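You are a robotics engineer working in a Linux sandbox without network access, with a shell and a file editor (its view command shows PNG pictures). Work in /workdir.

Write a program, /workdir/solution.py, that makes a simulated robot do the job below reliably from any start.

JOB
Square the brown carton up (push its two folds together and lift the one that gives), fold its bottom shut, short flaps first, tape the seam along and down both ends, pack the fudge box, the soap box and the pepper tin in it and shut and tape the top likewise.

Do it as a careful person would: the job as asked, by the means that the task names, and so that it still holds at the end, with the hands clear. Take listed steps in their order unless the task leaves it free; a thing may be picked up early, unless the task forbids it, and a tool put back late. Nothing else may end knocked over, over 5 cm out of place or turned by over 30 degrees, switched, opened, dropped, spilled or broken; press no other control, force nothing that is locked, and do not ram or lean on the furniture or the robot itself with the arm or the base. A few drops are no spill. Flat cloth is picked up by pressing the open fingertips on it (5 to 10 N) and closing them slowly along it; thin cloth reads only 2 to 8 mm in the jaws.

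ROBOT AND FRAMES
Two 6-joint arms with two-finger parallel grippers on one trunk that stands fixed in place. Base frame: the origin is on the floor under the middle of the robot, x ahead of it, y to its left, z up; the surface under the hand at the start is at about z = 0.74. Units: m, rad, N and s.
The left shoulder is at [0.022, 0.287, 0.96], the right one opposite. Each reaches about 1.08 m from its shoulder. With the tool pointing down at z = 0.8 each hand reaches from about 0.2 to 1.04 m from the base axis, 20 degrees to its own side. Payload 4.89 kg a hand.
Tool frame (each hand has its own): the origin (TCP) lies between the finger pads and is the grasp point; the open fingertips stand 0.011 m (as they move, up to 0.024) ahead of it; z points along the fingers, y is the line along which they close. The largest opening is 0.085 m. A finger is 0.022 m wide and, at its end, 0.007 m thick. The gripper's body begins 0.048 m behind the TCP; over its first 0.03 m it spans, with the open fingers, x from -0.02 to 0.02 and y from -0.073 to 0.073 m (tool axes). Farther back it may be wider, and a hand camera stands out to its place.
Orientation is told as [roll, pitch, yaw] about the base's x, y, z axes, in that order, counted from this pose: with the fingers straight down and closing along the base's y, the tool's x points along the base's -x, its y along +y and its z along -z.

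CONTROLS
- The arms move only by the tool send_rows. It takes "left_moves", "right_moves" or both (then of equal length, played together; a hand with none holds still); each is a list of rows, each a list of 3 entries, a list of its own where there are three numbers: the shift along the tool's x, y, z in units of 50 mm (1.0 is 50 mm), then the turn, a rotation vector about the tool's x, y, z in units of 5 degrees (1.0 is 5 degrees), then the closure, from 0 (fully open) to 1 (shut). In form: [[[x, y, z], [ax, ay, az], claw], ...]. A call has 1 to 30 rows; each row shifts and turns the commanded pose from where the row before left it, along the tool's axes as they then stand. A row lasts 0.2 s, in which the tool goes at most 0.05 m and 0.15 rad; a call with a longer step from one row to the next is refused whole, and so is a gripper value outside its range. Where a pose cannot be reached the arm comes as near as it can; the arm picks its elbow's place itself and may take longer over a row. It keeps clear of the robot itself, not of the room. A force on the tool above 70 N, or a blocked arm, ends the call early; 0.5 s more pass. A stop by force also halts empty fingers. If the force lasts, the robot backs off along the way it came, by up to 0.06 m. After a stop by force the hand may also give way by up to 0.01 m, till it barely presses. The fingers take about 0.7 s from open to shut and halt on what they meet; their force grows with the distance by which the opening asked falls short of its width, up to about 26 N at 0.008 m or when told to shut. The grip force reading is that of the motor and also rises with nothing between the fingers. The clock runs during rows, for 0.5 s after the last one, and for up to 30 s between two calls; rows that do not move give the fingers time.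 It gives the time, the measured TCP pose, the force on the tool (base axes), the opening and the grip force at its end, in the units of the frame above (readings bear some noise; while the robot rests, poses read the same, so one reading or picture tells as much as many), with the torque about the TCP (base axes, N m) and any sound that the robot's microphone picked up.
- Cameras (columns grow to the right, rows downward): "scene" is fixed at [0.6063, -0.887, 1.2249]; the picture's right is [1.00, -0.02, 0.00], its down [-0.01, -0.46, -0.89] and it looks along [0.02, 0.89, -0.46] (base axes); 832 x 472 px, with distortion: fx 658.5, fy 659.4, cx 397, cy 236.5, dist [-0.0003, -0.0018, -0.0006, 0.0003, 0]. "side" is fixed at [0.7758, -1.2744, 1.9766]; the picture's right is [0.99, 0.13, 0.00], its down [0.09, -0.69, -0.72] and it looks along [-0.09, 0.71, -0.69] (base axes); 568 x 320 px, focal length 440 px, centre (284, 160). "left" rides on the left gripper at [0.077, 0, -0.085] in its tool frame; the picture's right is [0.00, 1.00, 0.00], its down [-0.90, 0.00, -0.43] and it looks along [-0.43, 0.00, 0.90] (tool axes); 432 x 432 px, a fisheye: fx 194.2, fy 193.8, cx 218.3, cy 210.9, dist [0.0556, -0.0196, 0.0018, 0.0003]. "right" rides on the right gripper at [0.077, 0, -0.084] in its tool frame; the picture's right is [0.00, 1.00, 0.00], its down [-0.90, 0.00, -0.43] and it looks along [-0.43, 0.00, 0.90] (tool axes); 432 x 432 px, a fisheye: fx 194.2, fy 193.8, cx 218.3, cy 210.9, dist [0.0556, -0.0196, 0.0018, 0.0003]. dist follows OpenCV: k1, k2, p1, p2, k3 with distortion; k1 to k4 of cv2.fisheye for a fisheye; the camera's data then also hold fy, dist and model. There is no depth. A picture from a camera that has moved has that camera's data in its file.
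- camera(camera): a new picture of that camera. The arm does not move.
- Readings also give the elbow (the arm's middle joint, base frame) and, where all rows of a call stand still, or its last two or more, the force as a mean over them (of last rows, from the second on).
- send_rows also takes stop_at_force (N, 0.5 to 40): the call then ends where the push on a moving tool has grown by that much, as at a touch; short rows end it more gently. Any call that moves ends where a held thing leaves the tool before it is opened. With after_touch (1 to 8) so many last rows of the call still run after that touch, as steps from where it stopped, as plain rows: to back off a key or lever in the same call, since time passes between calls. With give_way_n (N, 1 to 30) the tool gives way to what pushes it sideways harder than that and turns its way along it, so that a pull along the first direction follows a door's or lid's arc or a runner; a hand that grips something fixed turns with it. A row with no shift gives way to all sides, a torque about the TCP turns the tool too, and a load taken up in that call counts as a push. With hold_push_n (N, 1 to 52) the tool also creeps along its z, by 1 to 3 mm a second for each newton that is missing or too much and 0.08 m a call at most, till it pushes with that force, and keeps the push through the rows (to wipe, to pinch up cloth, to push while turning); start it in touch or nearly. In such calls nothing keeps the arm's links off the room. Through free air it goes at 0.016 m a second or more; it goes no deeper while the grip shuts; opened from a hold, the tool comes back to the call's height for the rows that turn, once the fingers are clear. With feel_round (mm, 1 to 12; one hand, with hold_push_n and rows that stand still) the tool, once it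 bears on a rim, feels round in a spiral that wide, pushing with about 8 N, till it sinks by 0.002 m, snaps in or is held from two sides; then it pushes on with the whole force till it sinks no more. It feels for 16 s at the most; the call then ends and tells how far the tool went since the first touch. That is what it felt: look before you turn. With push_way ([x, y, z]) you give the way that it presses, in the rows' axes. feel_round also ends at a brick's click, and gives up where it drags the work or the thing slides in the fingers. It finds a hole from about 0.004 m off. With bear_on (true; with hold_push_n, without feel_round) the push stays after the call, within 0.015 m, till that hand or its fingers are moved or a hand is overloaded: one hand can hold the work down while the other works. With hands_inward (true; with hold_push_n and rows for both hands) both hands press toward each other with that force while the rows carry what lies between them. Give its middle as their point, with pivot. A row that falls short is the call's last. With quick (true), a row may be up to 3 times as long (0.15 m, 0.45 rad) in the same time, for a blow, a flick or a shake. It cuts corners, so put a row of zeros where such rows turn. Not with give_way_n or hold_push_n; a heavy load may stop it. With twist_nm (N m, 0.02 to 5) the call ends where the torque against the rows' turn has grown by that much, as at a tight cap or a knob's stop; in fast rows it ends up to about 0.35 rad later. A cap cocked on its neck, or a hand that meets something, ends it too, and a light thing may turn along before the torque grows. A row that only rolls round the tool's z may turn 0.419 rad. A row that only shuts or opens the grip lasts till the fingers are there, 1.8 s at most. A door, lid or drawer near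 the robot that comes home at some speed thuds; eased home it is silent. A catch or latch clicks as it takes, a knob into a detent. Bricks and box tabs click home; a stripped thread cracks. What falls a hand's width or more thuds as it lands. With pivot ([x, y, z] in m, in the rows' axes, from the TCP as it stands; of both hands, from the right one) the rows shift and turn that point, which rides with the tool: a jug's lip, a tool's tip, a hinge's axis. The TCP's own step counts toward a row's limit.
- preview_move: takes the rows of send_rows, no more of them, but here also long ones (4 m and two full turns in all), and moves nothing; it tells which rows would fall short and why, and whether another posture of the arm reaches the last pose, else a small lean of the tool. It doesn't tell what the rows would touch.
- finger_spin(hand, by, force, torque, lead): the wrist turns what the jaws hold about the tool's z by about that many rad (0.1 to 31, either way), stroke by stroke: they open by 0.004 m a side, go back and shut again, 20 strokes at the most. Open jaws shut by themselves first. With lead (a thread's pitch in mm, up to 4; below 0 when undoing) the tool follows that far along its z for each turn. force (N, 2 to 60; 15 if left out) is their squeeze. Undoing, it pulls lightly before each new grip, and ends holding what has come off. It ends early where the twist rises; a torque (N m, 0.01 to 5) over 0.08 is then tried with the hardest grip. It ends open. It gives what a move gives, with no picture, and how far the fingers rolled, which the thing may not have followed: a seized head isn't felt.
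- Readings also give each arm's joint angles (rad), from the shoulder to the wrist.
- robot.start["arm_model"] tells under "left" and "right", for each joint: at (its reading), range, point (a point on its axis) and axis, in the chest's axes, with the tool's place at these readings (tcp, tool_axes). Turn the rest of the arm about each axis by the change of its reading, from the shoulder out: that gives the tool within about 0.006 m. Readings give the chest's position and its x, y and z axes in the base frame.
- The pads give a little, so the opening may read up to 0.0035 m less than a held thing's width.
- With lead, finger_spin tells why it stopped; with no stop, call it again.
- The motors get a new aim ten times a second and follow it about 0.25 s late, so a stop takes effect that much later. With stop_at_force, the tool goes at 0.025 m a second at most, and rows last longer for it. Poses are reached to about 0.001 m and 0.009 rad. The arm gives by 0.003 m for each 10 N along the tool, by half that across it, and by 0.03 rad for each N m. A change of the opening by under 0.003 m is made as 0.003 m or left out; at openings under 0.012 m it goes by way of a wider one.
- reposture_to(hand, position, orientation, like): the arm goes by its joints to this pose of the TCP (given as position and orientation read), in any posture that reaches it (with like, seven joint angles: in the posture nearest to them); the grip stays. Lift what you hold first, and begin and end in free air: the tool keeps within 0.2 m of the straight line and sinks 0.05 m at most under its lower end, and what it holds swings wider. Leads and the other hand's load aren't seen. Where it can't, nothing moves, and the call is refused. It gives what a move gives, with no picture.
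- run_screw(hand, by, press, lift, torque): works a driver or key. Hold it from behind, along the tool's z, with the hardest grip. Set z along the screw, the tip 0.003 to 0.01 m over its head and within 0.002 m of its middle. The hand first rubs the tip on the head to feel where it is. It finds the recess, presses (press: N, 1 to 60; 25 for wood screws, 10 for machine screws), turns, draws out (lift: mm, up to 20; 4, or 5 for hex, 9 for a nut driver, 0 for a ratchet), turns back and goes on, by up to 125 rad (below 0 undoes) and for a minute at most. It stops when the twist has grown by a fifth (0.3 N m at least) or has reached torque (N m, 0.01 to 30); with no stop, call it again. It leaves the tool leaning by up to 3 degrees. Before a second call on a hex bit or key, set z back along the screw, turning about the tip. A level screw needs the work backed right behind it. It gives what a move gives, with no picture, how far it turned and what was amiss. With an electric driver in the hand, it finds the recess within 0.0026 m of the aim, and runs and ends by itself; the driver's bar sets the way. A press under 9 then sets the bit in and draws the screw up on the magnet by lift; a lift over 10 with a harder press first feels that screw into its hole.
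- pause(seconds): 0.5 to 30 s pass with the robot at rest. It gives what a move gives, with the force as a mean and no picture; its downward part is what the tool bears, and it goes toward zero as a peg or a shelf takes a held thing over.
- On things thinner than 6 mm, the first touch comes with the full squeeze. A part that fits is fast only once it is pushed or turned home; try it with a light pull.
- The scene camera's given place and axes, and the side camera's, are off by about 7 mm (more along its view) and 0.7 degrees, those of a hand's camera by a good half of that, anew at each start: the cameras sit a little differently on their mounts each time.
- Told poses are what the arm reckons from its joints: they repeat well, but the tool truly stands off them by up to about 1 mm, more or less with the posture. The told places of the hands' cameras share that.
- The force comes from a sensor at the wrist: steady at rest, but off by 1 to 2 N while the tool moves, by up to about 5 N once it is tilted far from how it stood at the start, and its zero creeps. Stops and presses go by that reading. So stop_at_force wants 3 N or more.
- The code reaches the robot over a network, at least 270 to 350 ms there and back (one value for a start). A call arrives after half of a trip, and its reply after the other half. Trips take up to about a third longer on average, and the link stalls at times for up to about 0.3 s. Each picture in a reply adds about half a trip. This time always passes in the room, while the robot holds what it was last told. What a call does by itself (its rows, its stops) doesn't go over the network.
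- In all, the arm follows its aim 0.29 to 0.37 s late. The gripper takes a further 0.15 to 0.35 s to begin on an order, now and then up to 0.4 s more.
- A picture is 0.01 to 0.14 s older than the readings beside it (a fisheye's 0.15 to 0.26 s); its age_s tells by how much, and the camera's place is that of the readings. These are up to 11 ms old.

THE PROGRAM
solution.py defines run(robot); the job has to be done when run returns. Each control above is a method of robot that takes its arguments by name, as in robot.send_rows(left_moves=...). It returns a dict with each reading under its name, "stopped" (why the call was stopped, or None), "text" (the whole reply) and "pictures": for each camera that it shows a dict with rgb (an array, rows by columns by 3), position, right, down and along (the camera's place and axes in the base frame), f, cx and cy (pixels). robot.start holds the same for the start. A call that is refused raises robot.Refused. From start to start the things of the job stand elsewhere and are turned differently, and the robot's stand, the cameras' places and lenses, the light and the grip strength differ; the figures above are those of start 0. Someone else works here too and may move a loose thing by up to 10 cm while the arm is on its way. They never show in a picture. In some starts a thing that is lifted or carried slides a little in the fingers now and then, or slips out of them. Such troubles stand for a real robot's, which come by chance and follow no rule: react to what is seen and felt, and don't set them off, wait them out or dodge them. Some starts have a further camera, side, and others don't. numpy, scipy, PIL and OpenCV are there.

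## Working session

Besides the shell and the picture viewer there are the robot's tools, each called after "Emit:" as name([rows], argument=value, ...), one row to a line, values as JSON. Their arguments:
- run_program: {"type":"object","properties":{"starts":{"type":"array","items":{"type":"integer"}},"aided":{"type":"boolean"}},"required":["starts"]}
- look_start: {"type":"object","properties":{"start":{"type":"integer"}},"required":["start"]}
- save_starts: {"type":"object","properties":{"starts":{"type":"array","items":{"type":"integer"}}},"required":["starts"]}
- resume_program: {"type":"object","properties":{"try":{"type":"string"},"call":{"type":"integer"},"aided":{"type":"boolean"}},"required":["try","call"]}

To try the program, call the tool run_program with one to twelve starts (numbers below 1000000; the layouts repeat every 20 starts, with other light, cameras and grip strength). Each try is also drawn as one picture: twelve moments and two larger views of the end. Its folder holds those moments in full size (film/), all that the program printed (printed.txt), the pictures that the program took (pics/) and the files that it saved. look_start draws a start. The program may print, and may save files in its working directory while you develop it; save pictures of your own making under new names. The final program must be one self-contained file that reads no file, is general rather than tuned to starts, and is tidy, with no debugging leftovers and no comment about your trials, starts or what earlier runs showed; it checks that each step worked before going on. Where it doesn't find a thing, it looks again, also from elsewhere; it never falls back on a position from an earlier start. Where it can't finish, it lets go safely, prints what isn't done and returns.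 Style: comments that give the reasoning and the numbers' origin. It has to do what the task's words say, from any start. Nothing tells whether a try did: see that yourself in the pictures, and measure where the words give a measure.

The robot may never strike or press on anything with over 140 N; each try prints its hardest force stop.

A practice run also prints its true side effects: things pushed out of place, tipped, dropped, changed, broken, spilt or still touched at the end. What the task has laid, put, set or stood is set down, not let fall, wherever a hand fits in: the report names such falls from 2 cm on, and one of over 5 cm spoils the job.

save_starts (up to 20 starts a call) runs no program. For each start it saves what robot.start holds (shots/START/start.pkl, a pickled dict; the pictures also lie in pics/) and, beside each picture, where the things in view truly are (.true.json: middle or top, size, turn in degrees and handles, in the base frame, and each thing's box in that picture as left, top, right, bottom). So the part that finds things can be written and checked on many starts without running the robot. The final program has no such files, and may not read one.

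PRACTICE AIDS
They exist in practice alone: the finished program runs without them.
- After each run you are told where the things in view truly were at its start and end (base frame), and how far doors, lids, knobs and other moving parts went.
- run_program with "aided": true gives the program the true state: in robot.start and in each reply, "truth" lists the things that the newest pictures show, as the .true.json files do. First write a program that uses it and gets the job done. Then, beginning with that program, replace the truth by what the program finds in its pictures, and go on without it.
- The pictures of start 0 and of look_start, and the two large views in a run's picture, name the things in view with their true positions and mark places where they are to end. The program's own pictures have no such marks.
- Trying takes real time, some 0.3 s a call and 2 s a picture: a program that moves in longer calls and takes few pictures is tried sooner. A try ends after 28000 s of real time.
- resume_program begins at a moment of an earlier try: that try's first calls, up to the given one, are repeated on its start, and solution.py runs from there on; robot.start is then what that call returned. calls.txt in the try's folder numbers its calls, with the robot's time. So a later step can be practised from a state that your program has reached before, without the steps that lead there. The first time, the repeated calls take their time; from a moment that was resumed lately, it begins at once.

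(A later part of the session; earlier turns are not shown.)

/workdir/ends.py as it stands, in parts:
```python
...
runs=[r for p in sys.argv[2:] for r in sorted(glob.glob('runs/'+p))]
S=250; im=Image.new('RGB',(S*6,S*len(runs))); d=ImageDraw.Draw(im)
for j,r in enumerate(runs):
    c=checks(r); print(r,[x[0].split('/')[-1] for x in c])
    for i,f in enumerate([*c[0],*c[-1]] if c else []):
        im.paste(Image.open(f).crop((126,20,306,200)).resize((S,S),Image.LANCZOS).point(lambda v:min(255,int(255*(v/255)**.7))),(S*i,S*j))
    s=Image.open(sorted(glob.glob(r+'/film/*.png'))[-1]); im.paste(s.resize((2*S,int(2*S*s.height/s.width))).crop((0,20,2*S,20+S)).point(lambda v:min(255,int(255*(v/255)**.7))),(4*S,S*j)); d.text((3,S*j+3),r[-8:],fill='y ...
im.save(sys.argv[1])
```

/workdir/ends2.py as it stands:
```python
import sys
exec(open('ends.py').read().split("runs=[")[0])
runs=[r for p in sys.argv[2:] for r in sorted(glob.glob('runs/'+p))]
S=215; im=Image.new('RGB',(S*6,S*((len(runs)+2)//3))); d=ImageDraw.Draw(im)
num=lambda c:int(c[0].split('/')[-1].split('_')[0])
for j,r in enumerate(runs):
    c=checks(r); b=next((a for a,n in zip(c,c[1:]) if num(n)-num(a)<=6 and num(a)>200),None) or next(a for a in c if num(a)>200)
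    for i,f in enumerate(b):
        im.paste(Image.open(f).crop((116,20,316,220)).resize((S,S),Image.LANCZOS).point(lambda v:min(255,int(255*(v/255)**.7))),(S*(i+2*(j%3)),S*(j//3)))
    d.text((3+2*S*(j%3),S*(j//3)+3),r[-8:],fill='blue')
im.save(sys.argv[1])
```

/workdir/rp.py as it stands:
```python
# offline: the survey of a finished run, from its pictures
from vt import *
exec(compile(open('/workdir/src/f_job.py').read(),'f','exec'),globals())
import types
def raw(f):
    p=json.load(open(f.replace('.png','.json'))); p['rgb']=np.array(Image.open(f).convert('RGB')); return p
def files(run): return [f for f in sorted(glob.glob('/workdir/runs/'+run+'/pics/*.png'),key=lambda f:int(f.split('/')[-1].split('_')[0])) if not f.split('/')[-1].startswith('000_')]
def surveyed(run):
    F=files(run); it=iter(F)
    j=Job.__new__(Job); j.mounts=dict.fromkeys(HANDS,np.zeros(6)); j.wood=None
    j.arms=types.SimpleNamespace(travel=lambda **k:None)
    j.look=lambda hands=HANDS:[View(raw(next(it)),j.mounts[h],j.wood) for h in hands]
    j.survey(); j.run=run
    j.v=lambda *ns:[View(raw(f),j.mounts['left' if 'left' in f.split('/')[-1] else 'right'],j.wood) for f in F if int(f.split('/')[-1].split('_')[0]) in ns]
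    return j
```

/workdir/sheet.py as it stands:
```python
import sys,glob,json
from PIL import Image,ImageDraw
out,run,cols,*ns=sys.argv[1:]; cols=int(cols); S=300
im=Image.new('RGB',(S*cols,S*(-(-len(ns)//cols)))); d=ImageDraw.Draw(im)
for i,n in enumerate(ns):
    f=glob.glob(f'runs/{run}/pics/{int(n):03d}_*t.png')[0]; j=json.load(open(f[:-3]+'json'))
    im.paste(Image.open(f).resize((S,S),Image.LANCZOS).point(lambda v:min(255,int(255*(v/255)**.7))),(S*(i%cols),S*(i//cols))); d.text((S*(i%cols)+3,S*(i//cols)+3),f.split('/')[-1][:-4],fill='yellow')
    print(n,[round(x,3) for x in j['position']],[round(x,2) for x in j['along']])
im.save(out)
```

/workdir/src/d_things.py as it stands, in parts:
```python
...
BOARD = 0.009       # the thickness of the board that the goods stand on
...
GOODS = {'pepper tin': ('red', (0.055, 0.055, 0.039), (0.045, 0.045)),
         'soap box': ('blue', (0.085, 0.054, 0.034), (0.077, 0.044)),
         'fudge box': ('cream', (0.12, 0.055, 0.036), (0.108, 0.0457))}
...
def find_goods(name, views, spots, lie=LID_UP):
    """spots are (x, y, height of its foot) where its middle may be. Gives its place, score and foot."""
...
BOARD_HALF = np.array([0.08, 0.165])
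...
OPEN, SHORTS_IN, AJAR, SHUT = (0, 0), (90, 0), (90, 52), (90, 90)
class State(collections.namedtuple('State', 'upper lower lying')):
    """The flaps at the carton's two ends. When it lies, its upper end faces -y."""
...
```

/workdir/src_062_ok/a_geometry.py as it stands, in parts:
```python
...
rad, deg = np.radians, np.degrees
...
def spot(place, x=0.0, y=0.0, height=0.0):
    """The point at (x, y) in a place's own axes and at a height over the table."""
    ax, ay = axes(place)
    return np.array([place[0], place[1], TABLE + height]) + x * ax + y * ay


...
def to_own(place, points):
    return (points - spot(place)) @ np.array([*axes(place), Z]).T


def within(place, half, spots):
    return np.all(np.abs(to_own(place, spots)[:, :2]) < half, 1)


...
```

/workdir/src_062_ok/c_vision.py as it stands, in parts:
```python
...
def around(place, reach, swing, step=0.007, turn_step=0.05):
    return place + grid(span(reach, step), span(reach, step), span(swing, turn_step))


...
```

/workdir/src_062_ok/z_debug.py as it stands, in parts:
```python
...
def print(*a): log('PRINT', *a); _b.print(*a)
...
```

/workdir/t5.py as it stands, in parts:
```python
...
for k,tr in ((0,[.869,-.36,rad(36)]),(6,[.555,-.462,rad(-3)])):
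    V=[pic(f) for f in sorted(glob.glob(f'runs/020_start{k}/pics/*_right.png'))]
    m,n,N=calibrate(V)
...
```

```bash
cd /workdir; cp -r src src_064; cp solution.py sol_064.py; ls runs/064_start907/pics | grep png | awk -F_ '$1>=296' | tr '\n' ' ' | sed 's/_left.png/L/g; s/_right.png/R/g'; echo; awk '$1>=278 && $1<=312' runs/064_start907/calls.txt | awk '{printf "%s:%s:%s ", $1,$2,substr($4,1,4)}'; echo; grep -n "    def travel" -A48 src/b_motion.py; sed -i 's/\[\*c\[0\],\*c\[-1\]\] if c else \[\]/[*c[-1]] if c else []/; s/(S\*6,S\*len(runs))/(S*4,S*len(runs))/; s/(4\*S,S\*j)/(2*S,S*j)/; s/^S=250/S=190/' ends.py; python3 ends.py v/a.png '064_start8*' '064_start90[0245]' >/dev/null; python3 ends.py v/b.png '064_start909' '064_start91*' >/dev/null; python3 ends2.py v/c.png '064_*' >/dev/null; python3 -c "
from PIL import Image
a,b=Image.open('v/a.png'),Image.open('v/b.png'); im=Image.new('RGB',(a.width*2,a.height)); im.paste(a,(0,0)); im.paste(b,(a.width,0)); im.save('v/a.png')"
```

```text
298L 299R 302L 303R 308L 311L 314L 317L 320L 324L 331L 332R 342L 343R 352L 353R 363L 364R 373L 374R 384L 385R 394L 395R 
278:576.7:send 279:578.0:paus 280:578.3:came 281:584.3:send 282:586.0:send 283:587.1:send 284:590.6:send 285:593.8:send 286:595.0:paus 287:595.4:came 288:595.9:came 289:600.4:send 290:601.8:send 291:603.5:send 292:604.7:send 293:605.9:send 294:609.3:send 295:612.4:send 296:613.7:paus 297:614.0:came 298:614.5:came 299:619.0:send 300:620.4:send 301:622.1:send 302:623.3:send 303:624.6:send 304:628.0:send 305:631.2:send 306:632.5:paus 307:632.8:came 308:633.3:came 309:637.7:send 310:639.1:send 311:640.8:send 312:642.1:send 
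190:    def travel(self, step=0.04, swing=0.13, **goals):
191-        """Goes joint by joint, so that the last joint turns the way round that its range allows."""
192-        ends = {hand: (joints(hand, self.aim[hand], 0.1), joints(hand, goal)) for hand, goal in goals.items()}
193-        require(all(q is not None for pair in ends.values() for q in pair), 'a place is out of reach')
194-        n, over = 2, 2.0
195-        while over > 1:
196-            paths = {hand: [links(hand, q)[0] + tuple(goals[hand][2:]) for q in np.linspace(*pair, n + 1)]
197-                     for hand, pair in ends.items()}
198-            over = max(apart(a, b, step, swing) for path in paths.values() for a, b in zip(path, path[1:]))
199-            n = max(n + 1, int(n * over))
200-        for path in paths.values():
201-            floor = min(path[0][0][2], path[-1][0][2])      # turning joints would let the hand dip
202-            path[:] = [shifted(pose, max(0, floor - pose[0][2]) * Z) for pose in path]
203-        poses = [{**self.aim, **dict(zip(paths, step))} for step in zip(*paths.values())]
204-        angles = ([(hand, joints(hand, pose[hand])) for hand in HANDS] for pose in poses)
205-        gaps = [gap(*(balls(*arm) for arm in arms)) for arms in angles if all(q is not None for _, q in arms)]
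206-        require(min(gaps, default=1) >= min([0.015] + gaps[:1]), 'the arms would meet')
207-        self.play({hand: path[1:] for hand, path in paths.items()})
```

View /workdir/runs/064_start907/film.png

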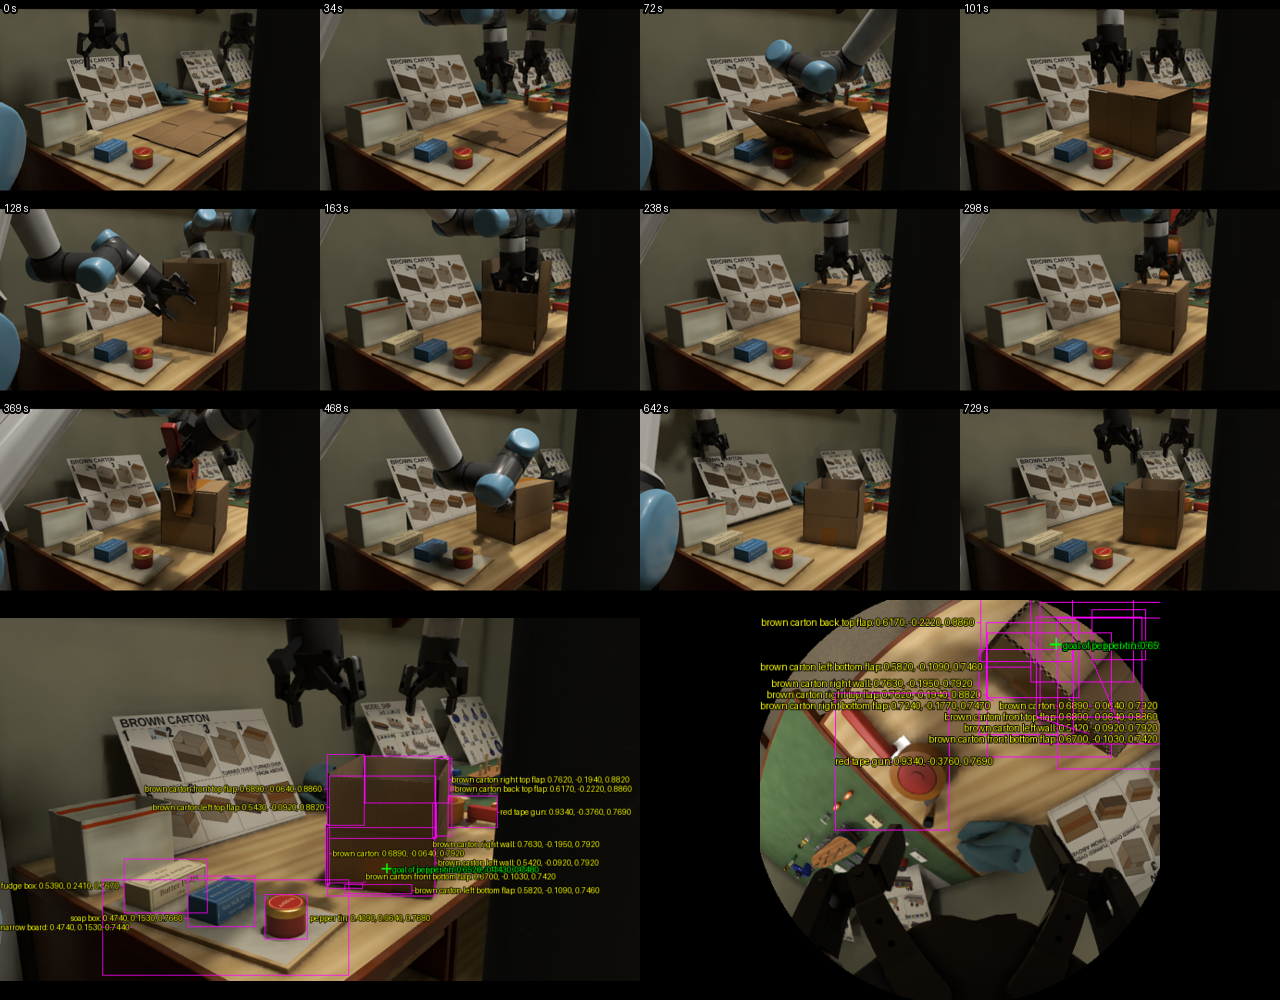

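View /workdir/v/a.png

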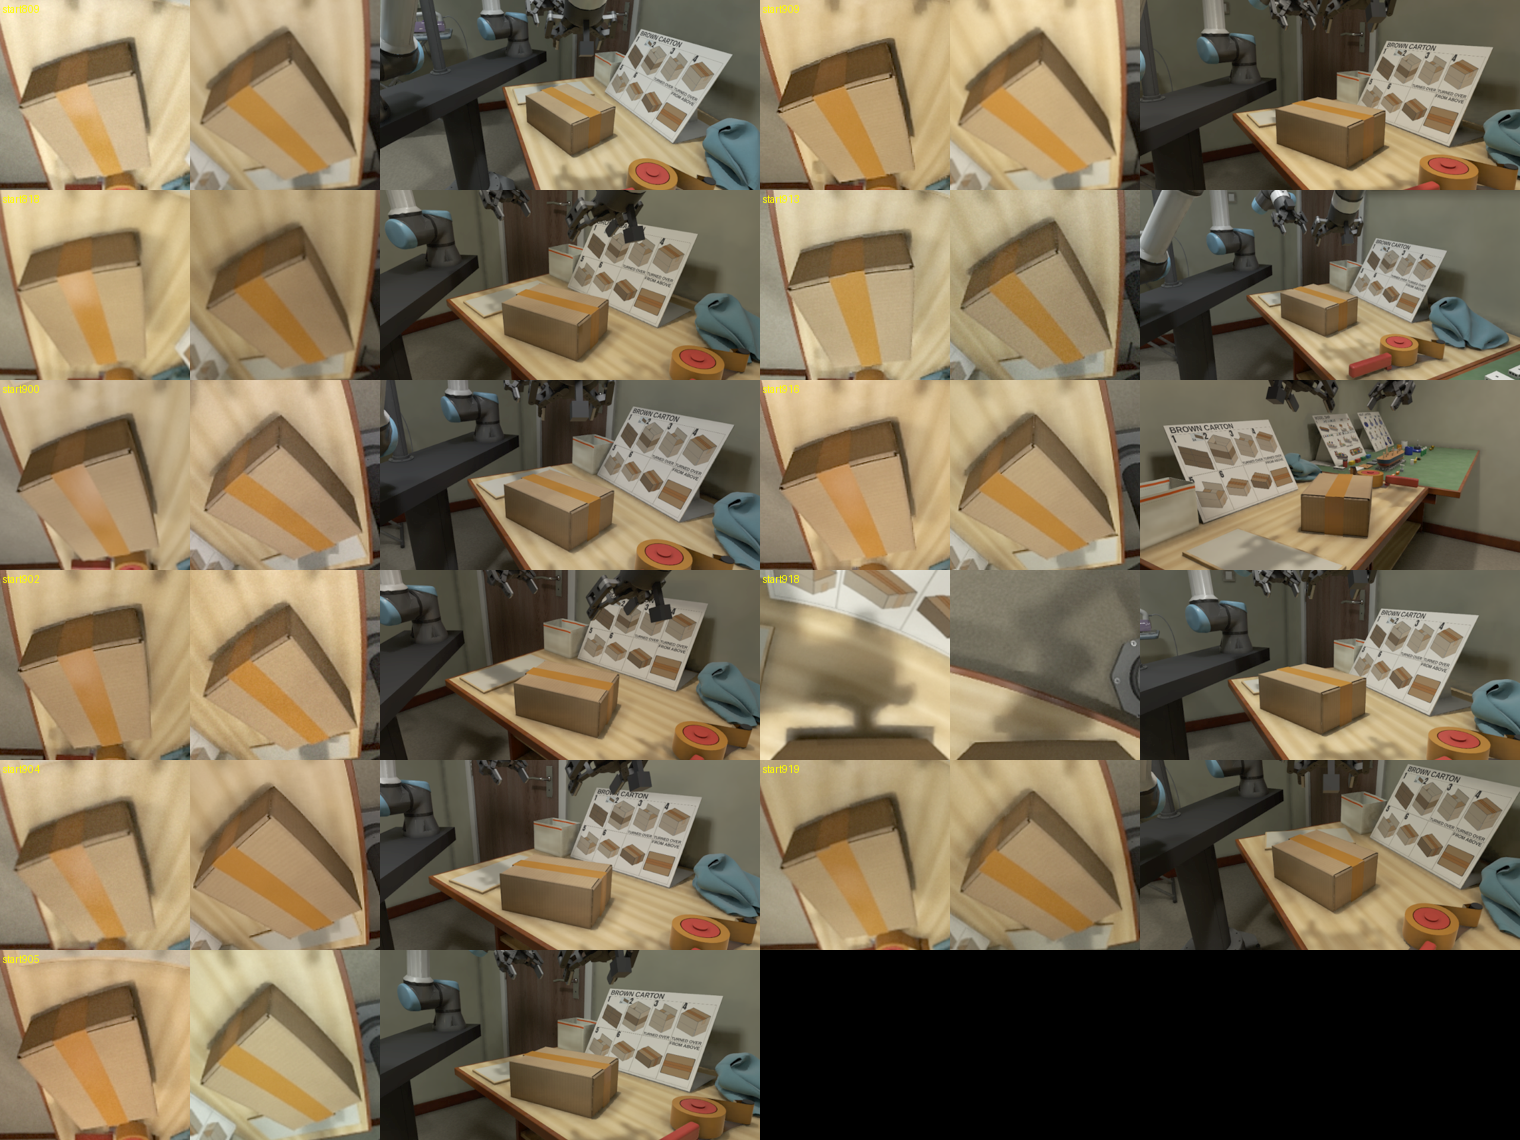

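```bash
cd /workdir; python3 sheet.py v/d.png 064_start907 5 308 311 314 317 320 324 22 17 331 332; cat > q5.py <<'E'
from rp import *
j=surveyed('064_start907'); print(j.room.goods,j.room.board,j.room.table)
j.homes={}; j.feet=dict.fromkeys(GOODS,BOARD); j.lies={}; j.state=State(OPEN,SHUT,False); j.carton=np.array([.652,-.143,rad(-25)])
p=j.room.goods['fudge box']
for n in (308,311,314,317,320,324):
    sp=around(p,.12,0,.005)*[1,1,0]; sp[:,2]=BOARD*within(j.room.board,BOARD_HALF,sp)
    tr=around(np.array([.539,.241,0]),.02,0,.005)*[1,1,0]+BOARD*Z
    print(n,find_goods('fudge box',j.v(n),sp),'true:',find_goods('fudge box',j.v(n),tr),flush=True)
    q,s=j.find_goods('fudge box',j.v(n),p,.12); print('   ',q,s,to_own(j.room.table,spot(q))); p=q if s else p
E
timeout 100 python3 q5.py; grep -n "class Room" -A42 src/e_poses.py | cut -c1-150
```

```text
308 [0.499, 0.272, 0.963] [0.52, -0.39, -0.76]
311 [0.304, 0.33, 1.123] [0.86, -0.33, -0.39]
314 [0.384, 0.189, 0.963] [0.46, 0.46, -0.76]
317 [0.245, 0.321, 1.163] [0.74, -0.4, -0.54]
320 [0.532, 0.48, 0.964] [0.57, 0.32, -0.76]
324 [0.362, 0.469, 1.087] [0.91, 0.16, -0.39]
22 [0.547, -0.0, 0.998] [0.36, -0.36, -0.86]
17 [0.488, 0.06, 1.084] [0.45, -0.37, -0.81]
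331 [0.668, -0.093, 1.053] [-0.28, -0.59, -0.76]
332 [0.579, -0.413, 1.159] [0.23, 0.89, -0.38]
{'pepper tin': array([0.409, 0.062, 0.022]), 'soap box': array([0.474, 0.152, 2.509]), 'fudge box': array([0.539, 0.241, 2.508])} [0.469 0.151 2.528] [ 0.235  0.064 -0.786]
308 (array([0.55 , 0.256, 2.462]), np.float64(0.28099719448517), np.float64(0.009)) true: (array([0.55 , 0.256, 2.459]), np.float64(0.2950983276024814), np.float64(0.009))
    [0.55  0.256 2.462] False [0.086 0.359 0.   ]
311 (array([0.419, 0.227, 0.792]), np.float64(0.4440161443344867), np.float64(0.0)) true: (array([0.537, 0.243, 2.503]), np.float64(0.49726044109104245), np.float64(0.009))
    [0.419 0.227 3.933] True [0.014 0.245 0.   ]
314 (array([0.304, 0.207, 1.438]), np.float64(0.20257295057053035), np.float64(0.0)) true: (array([0.538, 0.241, 2.506]), np.float64(0.42232330185143124), np.float64(0.009))
    [0.304 0.207 4.579] False [-0.052  0.15   0.   ]
317 (array([0.415, 0.227, 0.784]), np.float64(0.3953111897019572), np.float64(0.0)) true: (array([0.546, 0.255, 2.579]), np.float64(0.30252167633029636), np.float64(0.009))
    [0.415 0.227 3.925] False [0.012 0.242 0.   ]
320 (array([0.54 , 0.328, 1.796]), np.float64(0.3798235167310387), np.float64(0.0)) true: (array([0.519, 0.221, 0.   ]), 0, 0)
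    [0.54  0.328 4.938] False [0.028 0.402 0.   ]
324 (array([0.505, 0.325, 0.788]), np.float64(0.461585515573698), np.float64(0.0)) true: (array([0.539, 0.28 , 2.423]), np.float64(0.33455122429002904), np.float64(0.009))
    [0.505 0.325 3.93 ] True [0.006 0.375 0.   ]
294:class Room:
295-    """What the arms must keep clear of, and the choice of places to work at."""
296-
297-    def __init__(self, table, depth=0.33):
298-        self.table, self.depth = table, depth
299-        self.gun = self.board = self.carton = None
300-        self.goods = {}
301-        self.berth = 0.007      # extra room for the hands at the folds, for the tape gun lies close by
302-
303-    def for_handling(self, name, carton, state):
304-        """The room without a thing that is to be handled, and with the carton's walls in it."""
305-        room = copy.copy(self)
306-        room.goods = {other: place for other, place in self.goods.items() if other != name}
307-        room.gun = None if name == 'tape gun' else self.gun
308-        room.carton = carton, [(np.minimum(a, b), np.maximum(a, b) + state.top * Z)
309-                               for a, b in ring(rectangle(2 * HALF_LENGTH, 2 * HALF_WIDTH, 0))]
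310-        return room
311-
312-    def gap_to_fixed(self, body):
313-        d = self.depth
314-        blocks = [([0, 0, -0.05], [0.93, 0.7, 0]),                  # the table
315-                  ([0.93, -0.16, -0.05], [2, 0.7, 0.04]),           # the next one, with its things
316-                  ([0.19, d, 0], [0.8, 0.7, 0.1]),                  # the leaflet, which leans back
317-                  ([0.19, d + 0.035, 0], [0.8, 0.7, 0.19]), ([0.19, d + 0.07, 0], [0.8, 0.7, 0.27]),
318-                  ([0, 0.44, 0], [0.3, 0.7, 0.13]),                 # the bag
319-                  ([0, 0.41, 0.62], [2, 0.7, 0.72]), ([-0.5, 0.69, 0], [2, 0.8, 1])]    # a shelf and the wall
320-        stand = [([-0.11, -0.56, -0.1], [0.17, 0.56, 0.06]), ([-0.12, -0.05, 0], [-0.02, 0.05, 0.7]),
321-                 ([-0.12, -0.125, 0.66], [0.02, 0.125, 0.8])]         # the robot's beam, mast and head
322-        return min(gap_to_blocks(body, self.table, blocks), gap_to_blocks(body, np.zeros(3), stand))
323-
324-    def gap_to_loose(self, body, gun=True):
325-        gaps = [1.0]
326-        for name, place in self.goods.items():
327-            half = np.array(GOODS[name][1]) / [2, 2, 1] + BOARD * Z
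328-            gaps.append(gap_to_blocks(body, place, [(-half, half)]))
329-        if self.board is not None:
330-            gaps.append(gap_to_blocks(body, self.board, [([*-BOARD_HALF, 0], [*BOARD_HALF, BOARD])]))
331-        if self.carton is not None:
332-            gaps.append(gap_to_blocks(body, *self.carton))
333-        if gun and self.gun is not None:
334-            gaps.append(gap(body, gun_balls(on_gun(self.gun))))
335-        return min(gaps)
336-
```

View /workdir/v/d.png

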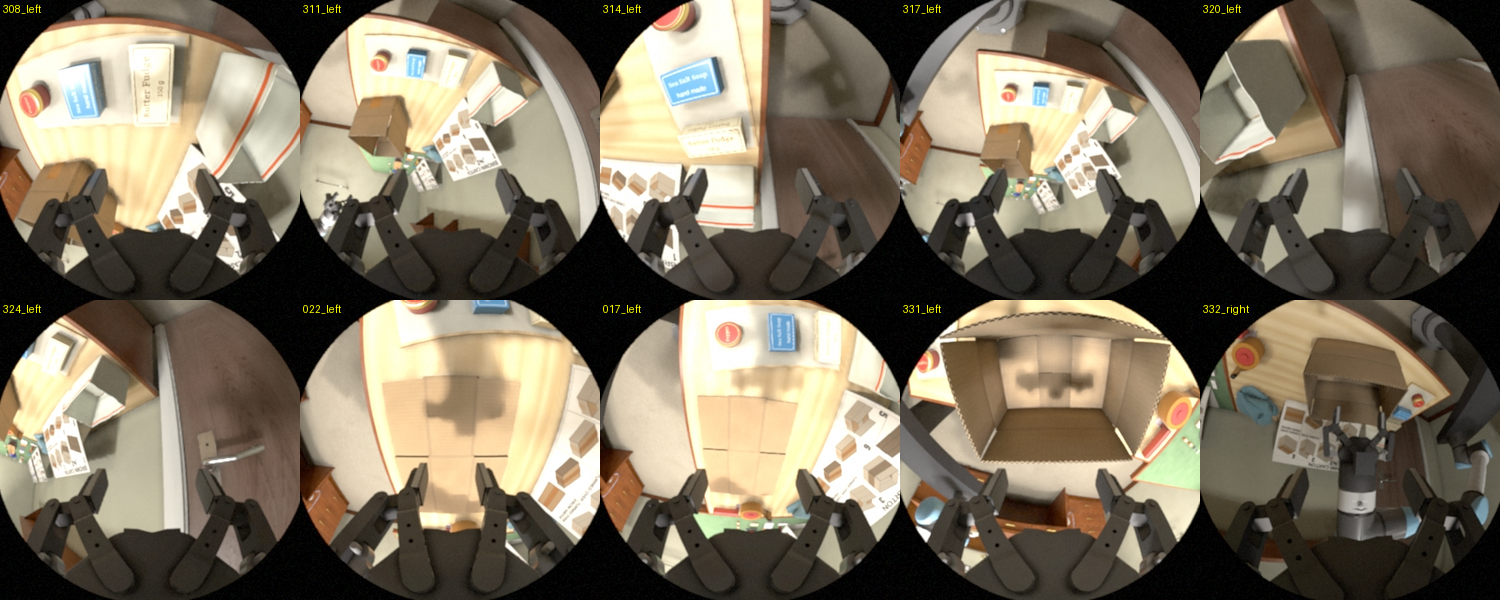

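```bash
cd /workdir; cmp solution.py sol_064.py && echo same; grep -n "def find_goods" -A70 src/f_job.py; cat q5.py
```

```text
same
736:    def find_goods(self, name, views, near, reach):
737-        """Looks on the board, on the table and in the carton, and notes what the thing stands on."""
738-        spots = around(near, reach, 0, 0.005)
739-        for other, place in self.room.goods.items():
740-            if other != name:
741-                spots = spots[norm(spots[:, :2] - place[:2]) > 0.05]
742-        spots[:, 2] = BOARD * within(self.room.board, BOARD_HALF, spots)
743-        spots[within(self.carton, [HALF_LENGTH, HALF_WIDTH], spots), 2] = FLOOR
744-        spots[within(self.carton, [0.045, HALF_WIDTH], spots), 2] = PACKING[name][1]
745-        # What has been in the hand may have fallen anyhow. The other lies fit goods that are lid up nearly as well.
746-        found = {lie: find_goods(name, views, spots, lie)
747-                 for lie in ((LID_UP, LID_DOWN, TOPPLED) if name in self.homes else (LID_UP,))}
748-        lie = max(found, key=lambda lie: found[lie][1] + {LID_UP: 0.15, LID_DOWN: 0.03, TOPPLED: 0}[lie])
749-        place, score, foot = found[lie]
750-        if lie != TOPPLED:
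751-            place[2] = near[2] + wrap(place[2] - near[2], np.pi) * (name != 'pepper tin')
752-        if score > SURE:
753-            self.room.goods[name], self.feet[name], self.lies[name] = place, foot, lie
754-        return place, score > SURE
755-
756-    def check_goods(self, name, view):
757-        # Under the hand the goods are as dark as the gripper, but nothing hides them down to its palm.
758-        view.clear[:int(view.picture['cy'] + 115)] = 1
759-        self.check_slip('left', goods_shape(name, 0, self.lies[name]), on_goods(name, np.zeros(3), -TABLE), view,
760-                        0.3, around(self.slips['left'], 0.045, 0.27, 0.0025, 0.045))
761-
762-    def lay_flat(self, name, place):
763-        arms, room = self.arms, self.room.for_handling(name, self.carton, self.state)
764-        arms.travel(right=list(room.surveying())[-1]['right'])
765-        (above, grip, *tipped, away), margin = room.way_to_tip(name, (place, self.feet[name]), self.homes[name],
766-                                                               arms.aim['right'])
767-        require(margin > -0.01, f'there is no room to lay the {name} flat')
768-        arms.travel(step=0.025, left=above)
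769-        require(not arms.go(touch=6, step=0.005, left=grip), f'the hand has come down on the {name}')
770-        try:
771-            arms.grip('left', 1)
772-            require(abs(arms.opening('left') - GOODS[name][1][2]) < 0.006, f'the {name} is not in the jaws')
773-            self.room.goods[name] = np.r_[tipped[-1][0][:2], place[2]]
774-            arms.go(step=0.01, swing=0.08, left=tipped)
775-        finally:
776-            arms.grip('left', 0.4)
777-        arms.go(step=0.006, left=away)
778-
779-    def pick(self, name):
780-        arms, room, handled = self.arms, self.room, name in self.homes
781-
782-        def way(place):
783-            if name == 'pepper tin' and self.feet[name] == PACKING[name][1]:
784-                return np.r_[place[:2], packed(name, self.carton)[2]], 0.0      # so the fingers pass the soap
785-            return room.for_handling(name, self.carton, self.state).way_to_pick(name, place, self.feet[name])
786-
787-        def hover(place):
788-            # In the carton or close beside it, the open fingers have room to turn only above the flaps.
789-            close = within(self.carton, [HALF_LENGTH + 0.05, HALF_WIDTH + 0.05], spot(place)[None])[0]
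790-            return {'left': on_goods(name, way(place)[0], CARRY_HEIGHT if close and handled else 0.13) + (0,)}
791-
792-        def find(views, near, reach):
793-            return self.find_goods(name, views, near, reach)
794-
795-        arms.travel(left=on_goods(name, way(room.goods[name])[0], CARRY_HEIGHT) + (0,))
796-        place = self.home_in(name, room.goods[name], find, hover)
797-        if self.lies[name] == TOPPLED:
798-            self.lay_flat(name, place)
799-            raise Trouble(f'the {name} lay on its side')
800-        if handled:
801-            arms.travel(**hover(place))
802-        (place, aside), foot = way(place), self.feet[name]
803-        arms.travel(step=0.025, left=on_goods(name, place, foot + 0.055, aside))
804-        require(not arms.go(touch=6, step=0.005, left=on_goods(name, place, foot, aside)),
805-                f'the hand has come down on the {name}')
806-        arms.grip('left', 1)
from rp import *
j=surveyed('064_start907'); print(j.room.goods,j.room.board,j.room.table)
j.homes={}; j.feet=dict.fromkeys(GOODS,BOARD); j.lies={}; j.state=State(OPEN,SHUT,False); j.carton=np.array([.652,-.143,rad(-25)])
p=j.room.goods['fudge box']
for n in (308,311,314,317,320,324):
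    sp=around(p,.12,0,.005)*[1,1,0]; sp[:,2]=BOARD*within(j.room.board,BOARD_HALF,sp)
    tr=around(np.array([.539,.241,0]),.02,0,.005)*[1,1,0]+BOARD*Z
    print(n,find_goods('fudge box',j.v(n),sp),'true:',find_goods('fudge box',j.v(n),tr),flush=True)
    q,s=j.find_goods('fudge box',j.v(n),p,.12); print('   ',q,s,to_own(j.room.table,spot(q))); p=q if s else p
```

View /workdir/v/c.png

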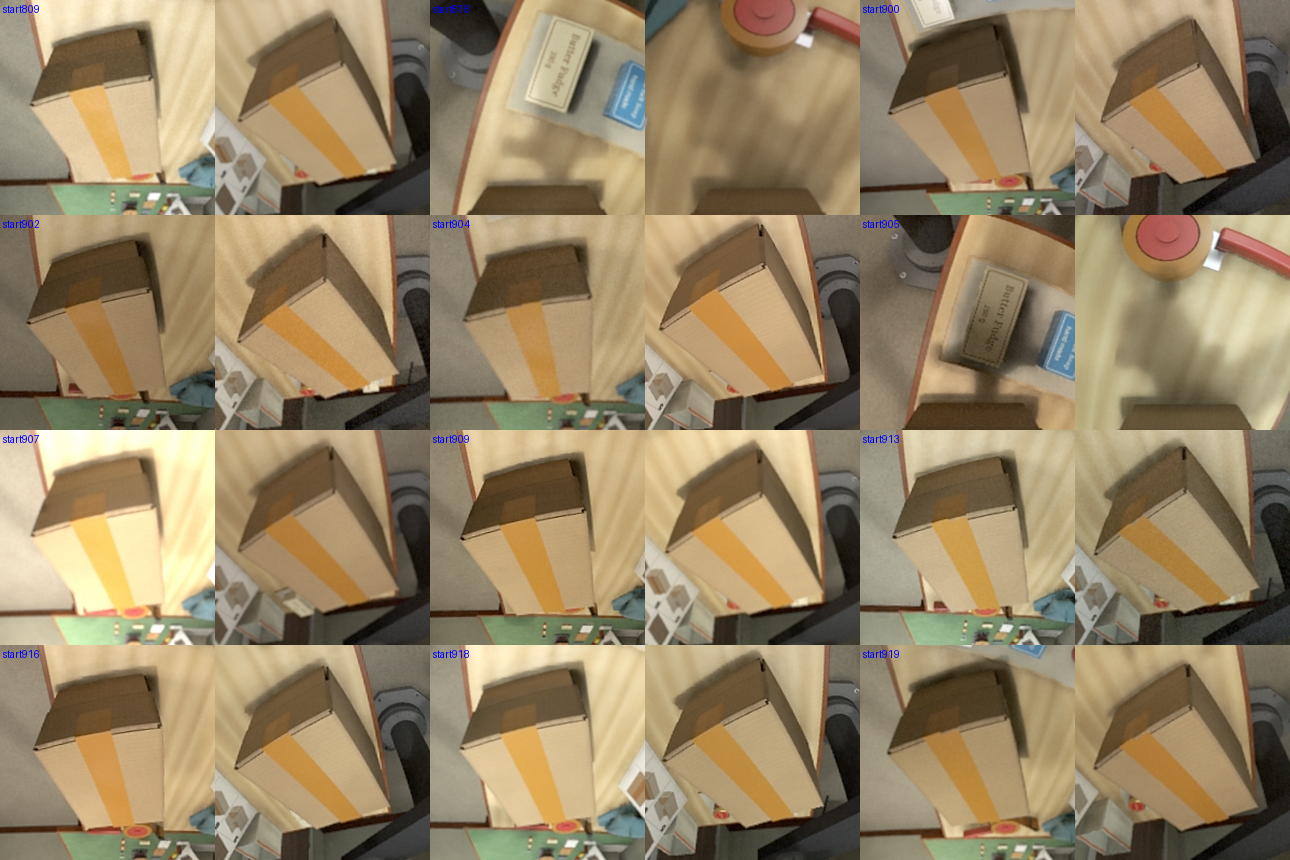

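```bash
cd /workdir; cat ends2.py; grep -n "def home_in" -A32 src/f_job.py; grep -n "^def find_goods" -A32 src/*.py; grep -n "^def within" -A8 src/*.py; grep -n "TABLE_HALF\|def table_shape\|def on_table" src/*.py; grep -n "find_goods" src/*.py; cat rp.py
```

```text
import sys
exec(open('ends.py').read().split("runs=[")[0])
runs=[r for p in sys.argv[2:] for r in sorted(glob.glob('runs/'+p))]
S=215; im=Image.new('RGB',(S*6,S*((len(runs)+2)//3))); d=ImageDraw.Draw(im)
num=lambda c:int(c[0].split('/')[-1].split('_')[0])
for j,r in enumerate(runs):
    c=checks(r); b=next((a for a,n in zip(c,c[1:]) if num(n)-num(a)<=6 and num(a)>200),None) or next(a for a in c if num(a)>200)
    for i,f in enumerate(b):
        im.paste(Image.open(f).crop((116,20,316,220)).resize((S,S),Image.LANCZOS).point(lambda v:min(255,int(255*(v/255)**.7))),(S*(i+2*(j%3)),S*(j//3)))
    d.text((3+2*S*(j%3),S*(j//3)+3),r[-8:],fill='blue')
im.save(sys.argv[1])
108:    def home_in(self, name, place, find, hover, reach=0.12):
109-        """Hovers over a thing until a look from there shows it where it was thought to be.
110-
111-        Where that look is unsure, the hands step back and look farther round.
112-        """
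113-        def stays(found):
114-            return norm((found - place) * [1, 1, 0.15]) < 0.015
115-
116-        wider, at_rest = 0.12, False        # a thing may have been moved by 0.1 m
117-        for _ in range(5):
118-            poses = hover(place)
119-            self.arms.travel(**poses)
120-            found, sure = find(self.look(list(poses)), place, reach)
121-            if stays(found) and (sure or at_rest):
122-                return found if sure else place
123-            if not sure:
124-                self.arms.travel(**self.room.watching(spot(place, 0, 0, 0.1), list(poses)))
125-                found, sure = find(self.look(list(poses)), place, wider)
126-                wider, at_rest = 0.3, sure and stays(found)
127-            place = found if sure else place
128-        raise Trouble(f'the {name} is not found')
129-
130-    def find_flat(self, views, near, reach):
131-        place, score = max(fit(FLAT, views, near), find_flat(views, around(near, reach, 3 * min(reach, 0.12))),
132-                              key=lambda found: found[1])
133-        return place, score > SURE_FLAT and norm(place[:2] - near[:2]) < 1.5 * reach
134-
135-    def find_gun(self, views, near, reach):
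136-        place, score = find_gun(views, around(moved(near, *HUB[:2]), reach, 0, 0.005))
137-        return np.r_[place[:2], near[2] + wrap(place[2] - near[2])], score > SURE
138-
139-    def find_carton(self, views, near, reach):
140-        place, score = find_carton(self.state, views, near, reach)
src/d_things.py:159:def find_goods(name, views, spots, lie=LID_UP):
src/d_things.py-160-    """spots are (x, y, height of its foot) where its middle may be. Gives its place, score and foot."""
src/d_things.py-161-    colour, (length, width, height), _ = GOODS[name]
src/d_things.py-162-    top = np.vstack([circle(radius, height)[::2] for radius in (0.01, 0.021)])
src/d_things.py-163-    strip = grid(span(length / 4, length / 12), span(0.008, 0.008), [height])
src/d_things.py-164-    yaws = np.arange(0, np.pi, 0.09) if name != 'pepper tin' else span(np.pi * (lie == TOPPLED), 0.09)
src/d_things.py-165-    if lie == TOPPLED:
src/d_things.py-166-        top = top * [0.8, 0.8, 0] + (width - 0.005) * Z
src/d_things.py-167-
src/d_things.py-168-    def likeness(places, foot):
src/d_things.py-169-        # In shade the fudge has the board's colour, and only its print tells it from the gap beside it.
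src/d_things.py-170-        return (0.3 * share(colour, views, places, top + foot * Z)
src/d_things.py-171-                + (0.5 * printed(views, places, strip + foot * Z) if lie == LID_UP else 0))
src/d_things.py-172-
src/d_things.py-173-    found = []
src/d_things.py-174-    for foot in np.unique(spots[:, 2]):
src/d_things.py-175-        here = spots[spots[:, 2] == foot] * [1, 1, 0]
src/d_things.py-176-        # Glare whitens a top in some views, so the colour only narrows the search.
src/d_things.py-177-        like = share(colour, views, here, top + foot * Z)
src/d_things.py-178-        if like.max() > 0.25:
src/d_things.py-179-            places = (here[like >= 0.6 * like.max(), None] + np.outer(yaws, Z)).reshape(-1, 3)
src/d_things.py-180-            bonus = likeness(places, foot)
src/d_things.py-181-            count, tries = (6000, 6) if lie == LID_UP else (30000, 16)
src/d_things.py-182-            likely = np.argsort(-bonus)[:count]
src/d_things.py-183-            shape = goods_shape(name, foot, lie, bool(views[0].eye[2] - TABLE - foot < 0.28))
src/d_things.py-184-            place, score = search(shape, views, places[likely], bonus[likely], tries=tries)
src/d_things.py-185-            # A printed frame, or the edge of a lid's skirt, is easily taken for the end.
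src/d_things.py-186-            for start in [moved(place, *by * (EY if lie == TOPPLED else EX)) for by in (-0.012, -0.006, 0.006, 0.012)]:
src/d_things.py-187-                other = fit(shape, views, start)
src/d_things.py-188-                if other[1] > score + 0.02:
src/d_things.py-189-                    place, score = other
src/d_things.py-190-            found.append((score + likeness(place, foot), place, score, foot))
src/d_things.py-191-    return max(found, key=lambda f: f[0])[1:] if found else (spots[0] * [1, 1, 0], 0, 0)
--
src/z_debug.py:69:def find_goods(*a, **k):
src/z_debug.py-70-    r = _fg(*a, **k); _best.append(r[1]); return r
src/z_debug.py-71-def _wrap_find(fn, name):
src/z_debug.py-72-    def f(self, *a, **k):
src/z_debug.py-73-        _best.clear(); r = fn(self, *a, **k); n = a[0] if name == 'goods' else name
src/z_debug.py-74-        log(_where(), n, np.round(_best, 2) if _best else '%.2f' % _last[0][1], r[1], self.feet.get(n, ''), 'moved', _err(r[0], a[-2]), 'err', _err(r[0], _true(n, self))); _rec(n, a[-2], r[0], self.feet.get(n))
src/z_debug.py-75-        return r
src/z_debug.py-76-    return f
src/z_debug.py-77-for _n in ('flat', 'gun', 'goods'): setattr(Job, 'find_' + _n, _wrap_find(getattr(Job, 'find_' + _n), _n))
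src/z_debug.py-78-_mr = Job.move_roller
src/z_debug.py-79-def _logged_roller(self, *way, **k):
src/z_debug.py-80-    _mr(self, *way, **k); F = np.array([*axes(self.carton), Z])
src/z_debug.py-81-    p, r = self.arms.pose('right'); s = self.slips['right']; p, r = p + r @ [s[1], 0, s[0]], r @ turn(s[2] * EY)
src/z_debug.py-82-    roller = to_own(self.carton, p + r @ GUN_GRIP[1].T @ (ROLLER - GUN_GRIP[0])) - self.state.level * Z
src/z_debug.py-83-    log('   roll', '%.0f %.0f n%d' % (way[-1][0] * 1e3, way[-1][1] * 1e3, way[-1][2]), 'at', (roller * 1e3).round(0), 'F', (F @ self.arms.force('right') + 5.7 * Z).round(1), 'FL', (F @ self.arms.force('left')).round(0), self.arms.reply['text'].count('rip'))
src/z_debug.py-84-Job.move_roller = _logged_roller
src/z_debug.py-85-def _step(name):
src/z_debug.py-86-    fn = getattr(Job, name)
src/z_debug.py-87-    def f(self, *a, **k):
src/z_debug.py-88-        if name != 'put_gun_back' or 'right' in self.slips: log('>>', name, *[x for x in a if isinstance(x, str)])
src/z_debug.py-89-        _pickle.dump({k: (v.__dict__ if k == 'room' and v else tuple(v) if k == 'state' else v) for k, v in self.__dict__.items() if k not in ('robot', 'arms')} | {'aim': self.arms.aim, 'closure': self.arms.closure}, open('state_%d.pkl' % self.robot.n, 'wb'))
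src/z_debug.py-90-        r = fn(self, *a, **k)
src/z_debug.py-91-        if name == 'survey':
src/z_debug.py-92-            log('  survey', *[_err(p, _true(n, self)) for n, p in (('flat', self.flat), ('gun', self.room.gun), *self.room.goods.items())], np.round(_best, 2), 'depth %.2f' % self.room.depth)
src/z_debug.py-93-        return r
src/z_debug.py-94-    f.__name__ = name; setattr(Job, name, f)
src/z_debug.py-95-for _n in ('survey', 'square_up', 'turn_over', 'move_carton', 'fold_short_flaps', 'fold_long_flaps', 'tape', 'take_gun', 'move_gun', 'right_gun', 'drag_gun', 'recover_gun', 'bend_again', 'put_gun_back', 'pack'): _step(_n)
src/z_debug.py-96-def run(robot):
src/z_debug.py-97-    job = _J[0] = Job(_Robot(robot))
src/z_debug.py-98-    try:
src/z_debug.py-99-        if RESUME:
src/z_debug.py-100-            st = _pickle.load(open(RESUME[0], 'rb')); job.arms.aim, job.arms.closure = st.pop('aim'), st.pop('closure')
src/z_debug.py-101-            room = Room(None); room.__dict__.update(st.pop('room')); job.__dict__.update(st, room=room); job.state = State(*job.state); job.robot.n = int(RESUME[0].split('_')[-1][:-4])
src/a_geometry.py:103:def within(place, half, spots):
src/a_geometry.py-104-    return np.all(np.abs(to_own(place, spots)[:, :2]) < half, 1)
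src/a_geometry.py-105-
src/a_geometry.py-106-
src/a_geometry.py-107-def grid(*ranges):
src/a_geometry.py-108-    return np.array(list(itertools.product(*ranges)), float)
src/a_geometry.py-109-
src/a_geometry.py-110-
src/a_geometry.py-111-def span(reach, step):
src/d_things.py:159:def find_goods(name, views, spots, lie=LID_UP):
src/f_job.py:105:            room.goods[name] = in_any_look(name, lambda views: find_goods(name, views[:1], spots), SURE_FLAT)
src/f_job.py:736:    def find_goods(self, name, views, near, reach):
src/f_job.py:746:        found = {lie: find_goods(name, views, spots, lie)
src/f_job.py:793:            return self.find_goods(name, views, near, reach)
src/f_job.py:853:        place, sure = self.find_goods(name, views[:1], goal, 0.04)
src/z_debug.py:68:_fg = find_goods; _best = []
src/z_debug.py:69:def find_goods(*a, **k):
# offline: the survey of a finished run, from its pictures
from vt import *
exec(compile(open('/workdir/src/f_job.py').read(),'f','exec'),globals())
import types
def raw(f):
    p=json.load(open(f.replace('.png','.json'))); p['rgb']=np.array(Image.open(f).convert('RGB')); return p
def files(run): return [f for f in sorted(glob.glob('/workdir/runs/'+run+'/pics/*.png'),key=lambda f:int(f.split('/')[-1].split('_')[0])) if not f.split('/')[-1].startswith('000_')]
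def surveyed(run):
    F=files(run); it=iter(F)
    j=Job.__new__(Job); j.mounts=dict.fromkeys(HANDS,np.zeros(6)); j.wood=None
    j.arms=types.SimpleNamespace(travel=lambda **k:None)
    j.look=lambda hands=HANDS:[View(raw(next(it)),j.mounts[h],j.wood) for h in hands]
    j.survey(); j.run=run
    j.v=lambda *ns:[View(raw(f),j.mounts['left' if 'left' in f.split('/')[-1] else 'right'],j.wood) for f in F if int(f.split('/')[-1].split('_')[0]) in ns]
    return j
```

```bash
cd /workdir; time timeout 100 python3 q5.py
```

```text
{'pepper tin': array([0.409, 0.062, 0.022]), 'soap box': array([0.474, 0.152, 2.509]), 'fudge box': array([0.539, 0.241, 2.508])} [0.469 0.151 2.528] [ 0.235  0.064 -0.786]
308 (array([0.55 , 0.256, 2.462]), np.float64(0.28099719448517), np.float64(0.009)) true: (array([0.55 , 0.256, 2.459]), np.float64(0.2950983276024814), np.float64(0.009))
    [0.55  0.256 2.462] False [0.086 0.359 0.   ]
311 (array([0.419, 0.227, 0.792]), np.float64(0.4440161443344867), np.float64(0.0)) true: (array([0.537, 0.243, 2.503]), np.float64(0.49726044109104245), np.float64(0.009))
    [0.419 0.227 3.933] True [0.014 0.245 0.   ]
314 (array([0.304, 0.207, 1.438]), np.float64(0.20257295057053035), np.float64(0.0)) true: (array([0.538, 0.241, 2.506]), np.float64(0.42232330185143124), np.float64(0.009))
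    [0.304 0.207 4.579] False [-0.052  0.15   0.   ]
317 (array([0.415, 0.227, 0.784]), np.float64(0.3953111897019572), np.float64(0.0)) true: (array([0.546, 0.255, 2.579]), np.float64(0.30252167633029636), np.float64(0.009))
    [0.415 0.227 3.925] False [0.012 0.242 0.   ]
320 (array([0.54 , 0.328, 1.796]), np.float64(0.3798235167310387), np.float64(0.0)) true: (array([0.519, 0.221, 0.   ]), 0, 0)
    [0.54  0.328 4.938] False [0.028 0.402 0.   ]
324 (array([0.505, 0.325, 0.788]), np.float64(0.461585515573698), np.float64(0.0)) true: (array([0.539, 0.28 , 2.423]), np.float64(0.33455122429002904), np.float64(0.009))
    [0.505 0.325 3.93 ] True [0.006 0.375 0.   ]
real	0m23.306s
user	0m22.098s
sys	0m0.880s
```

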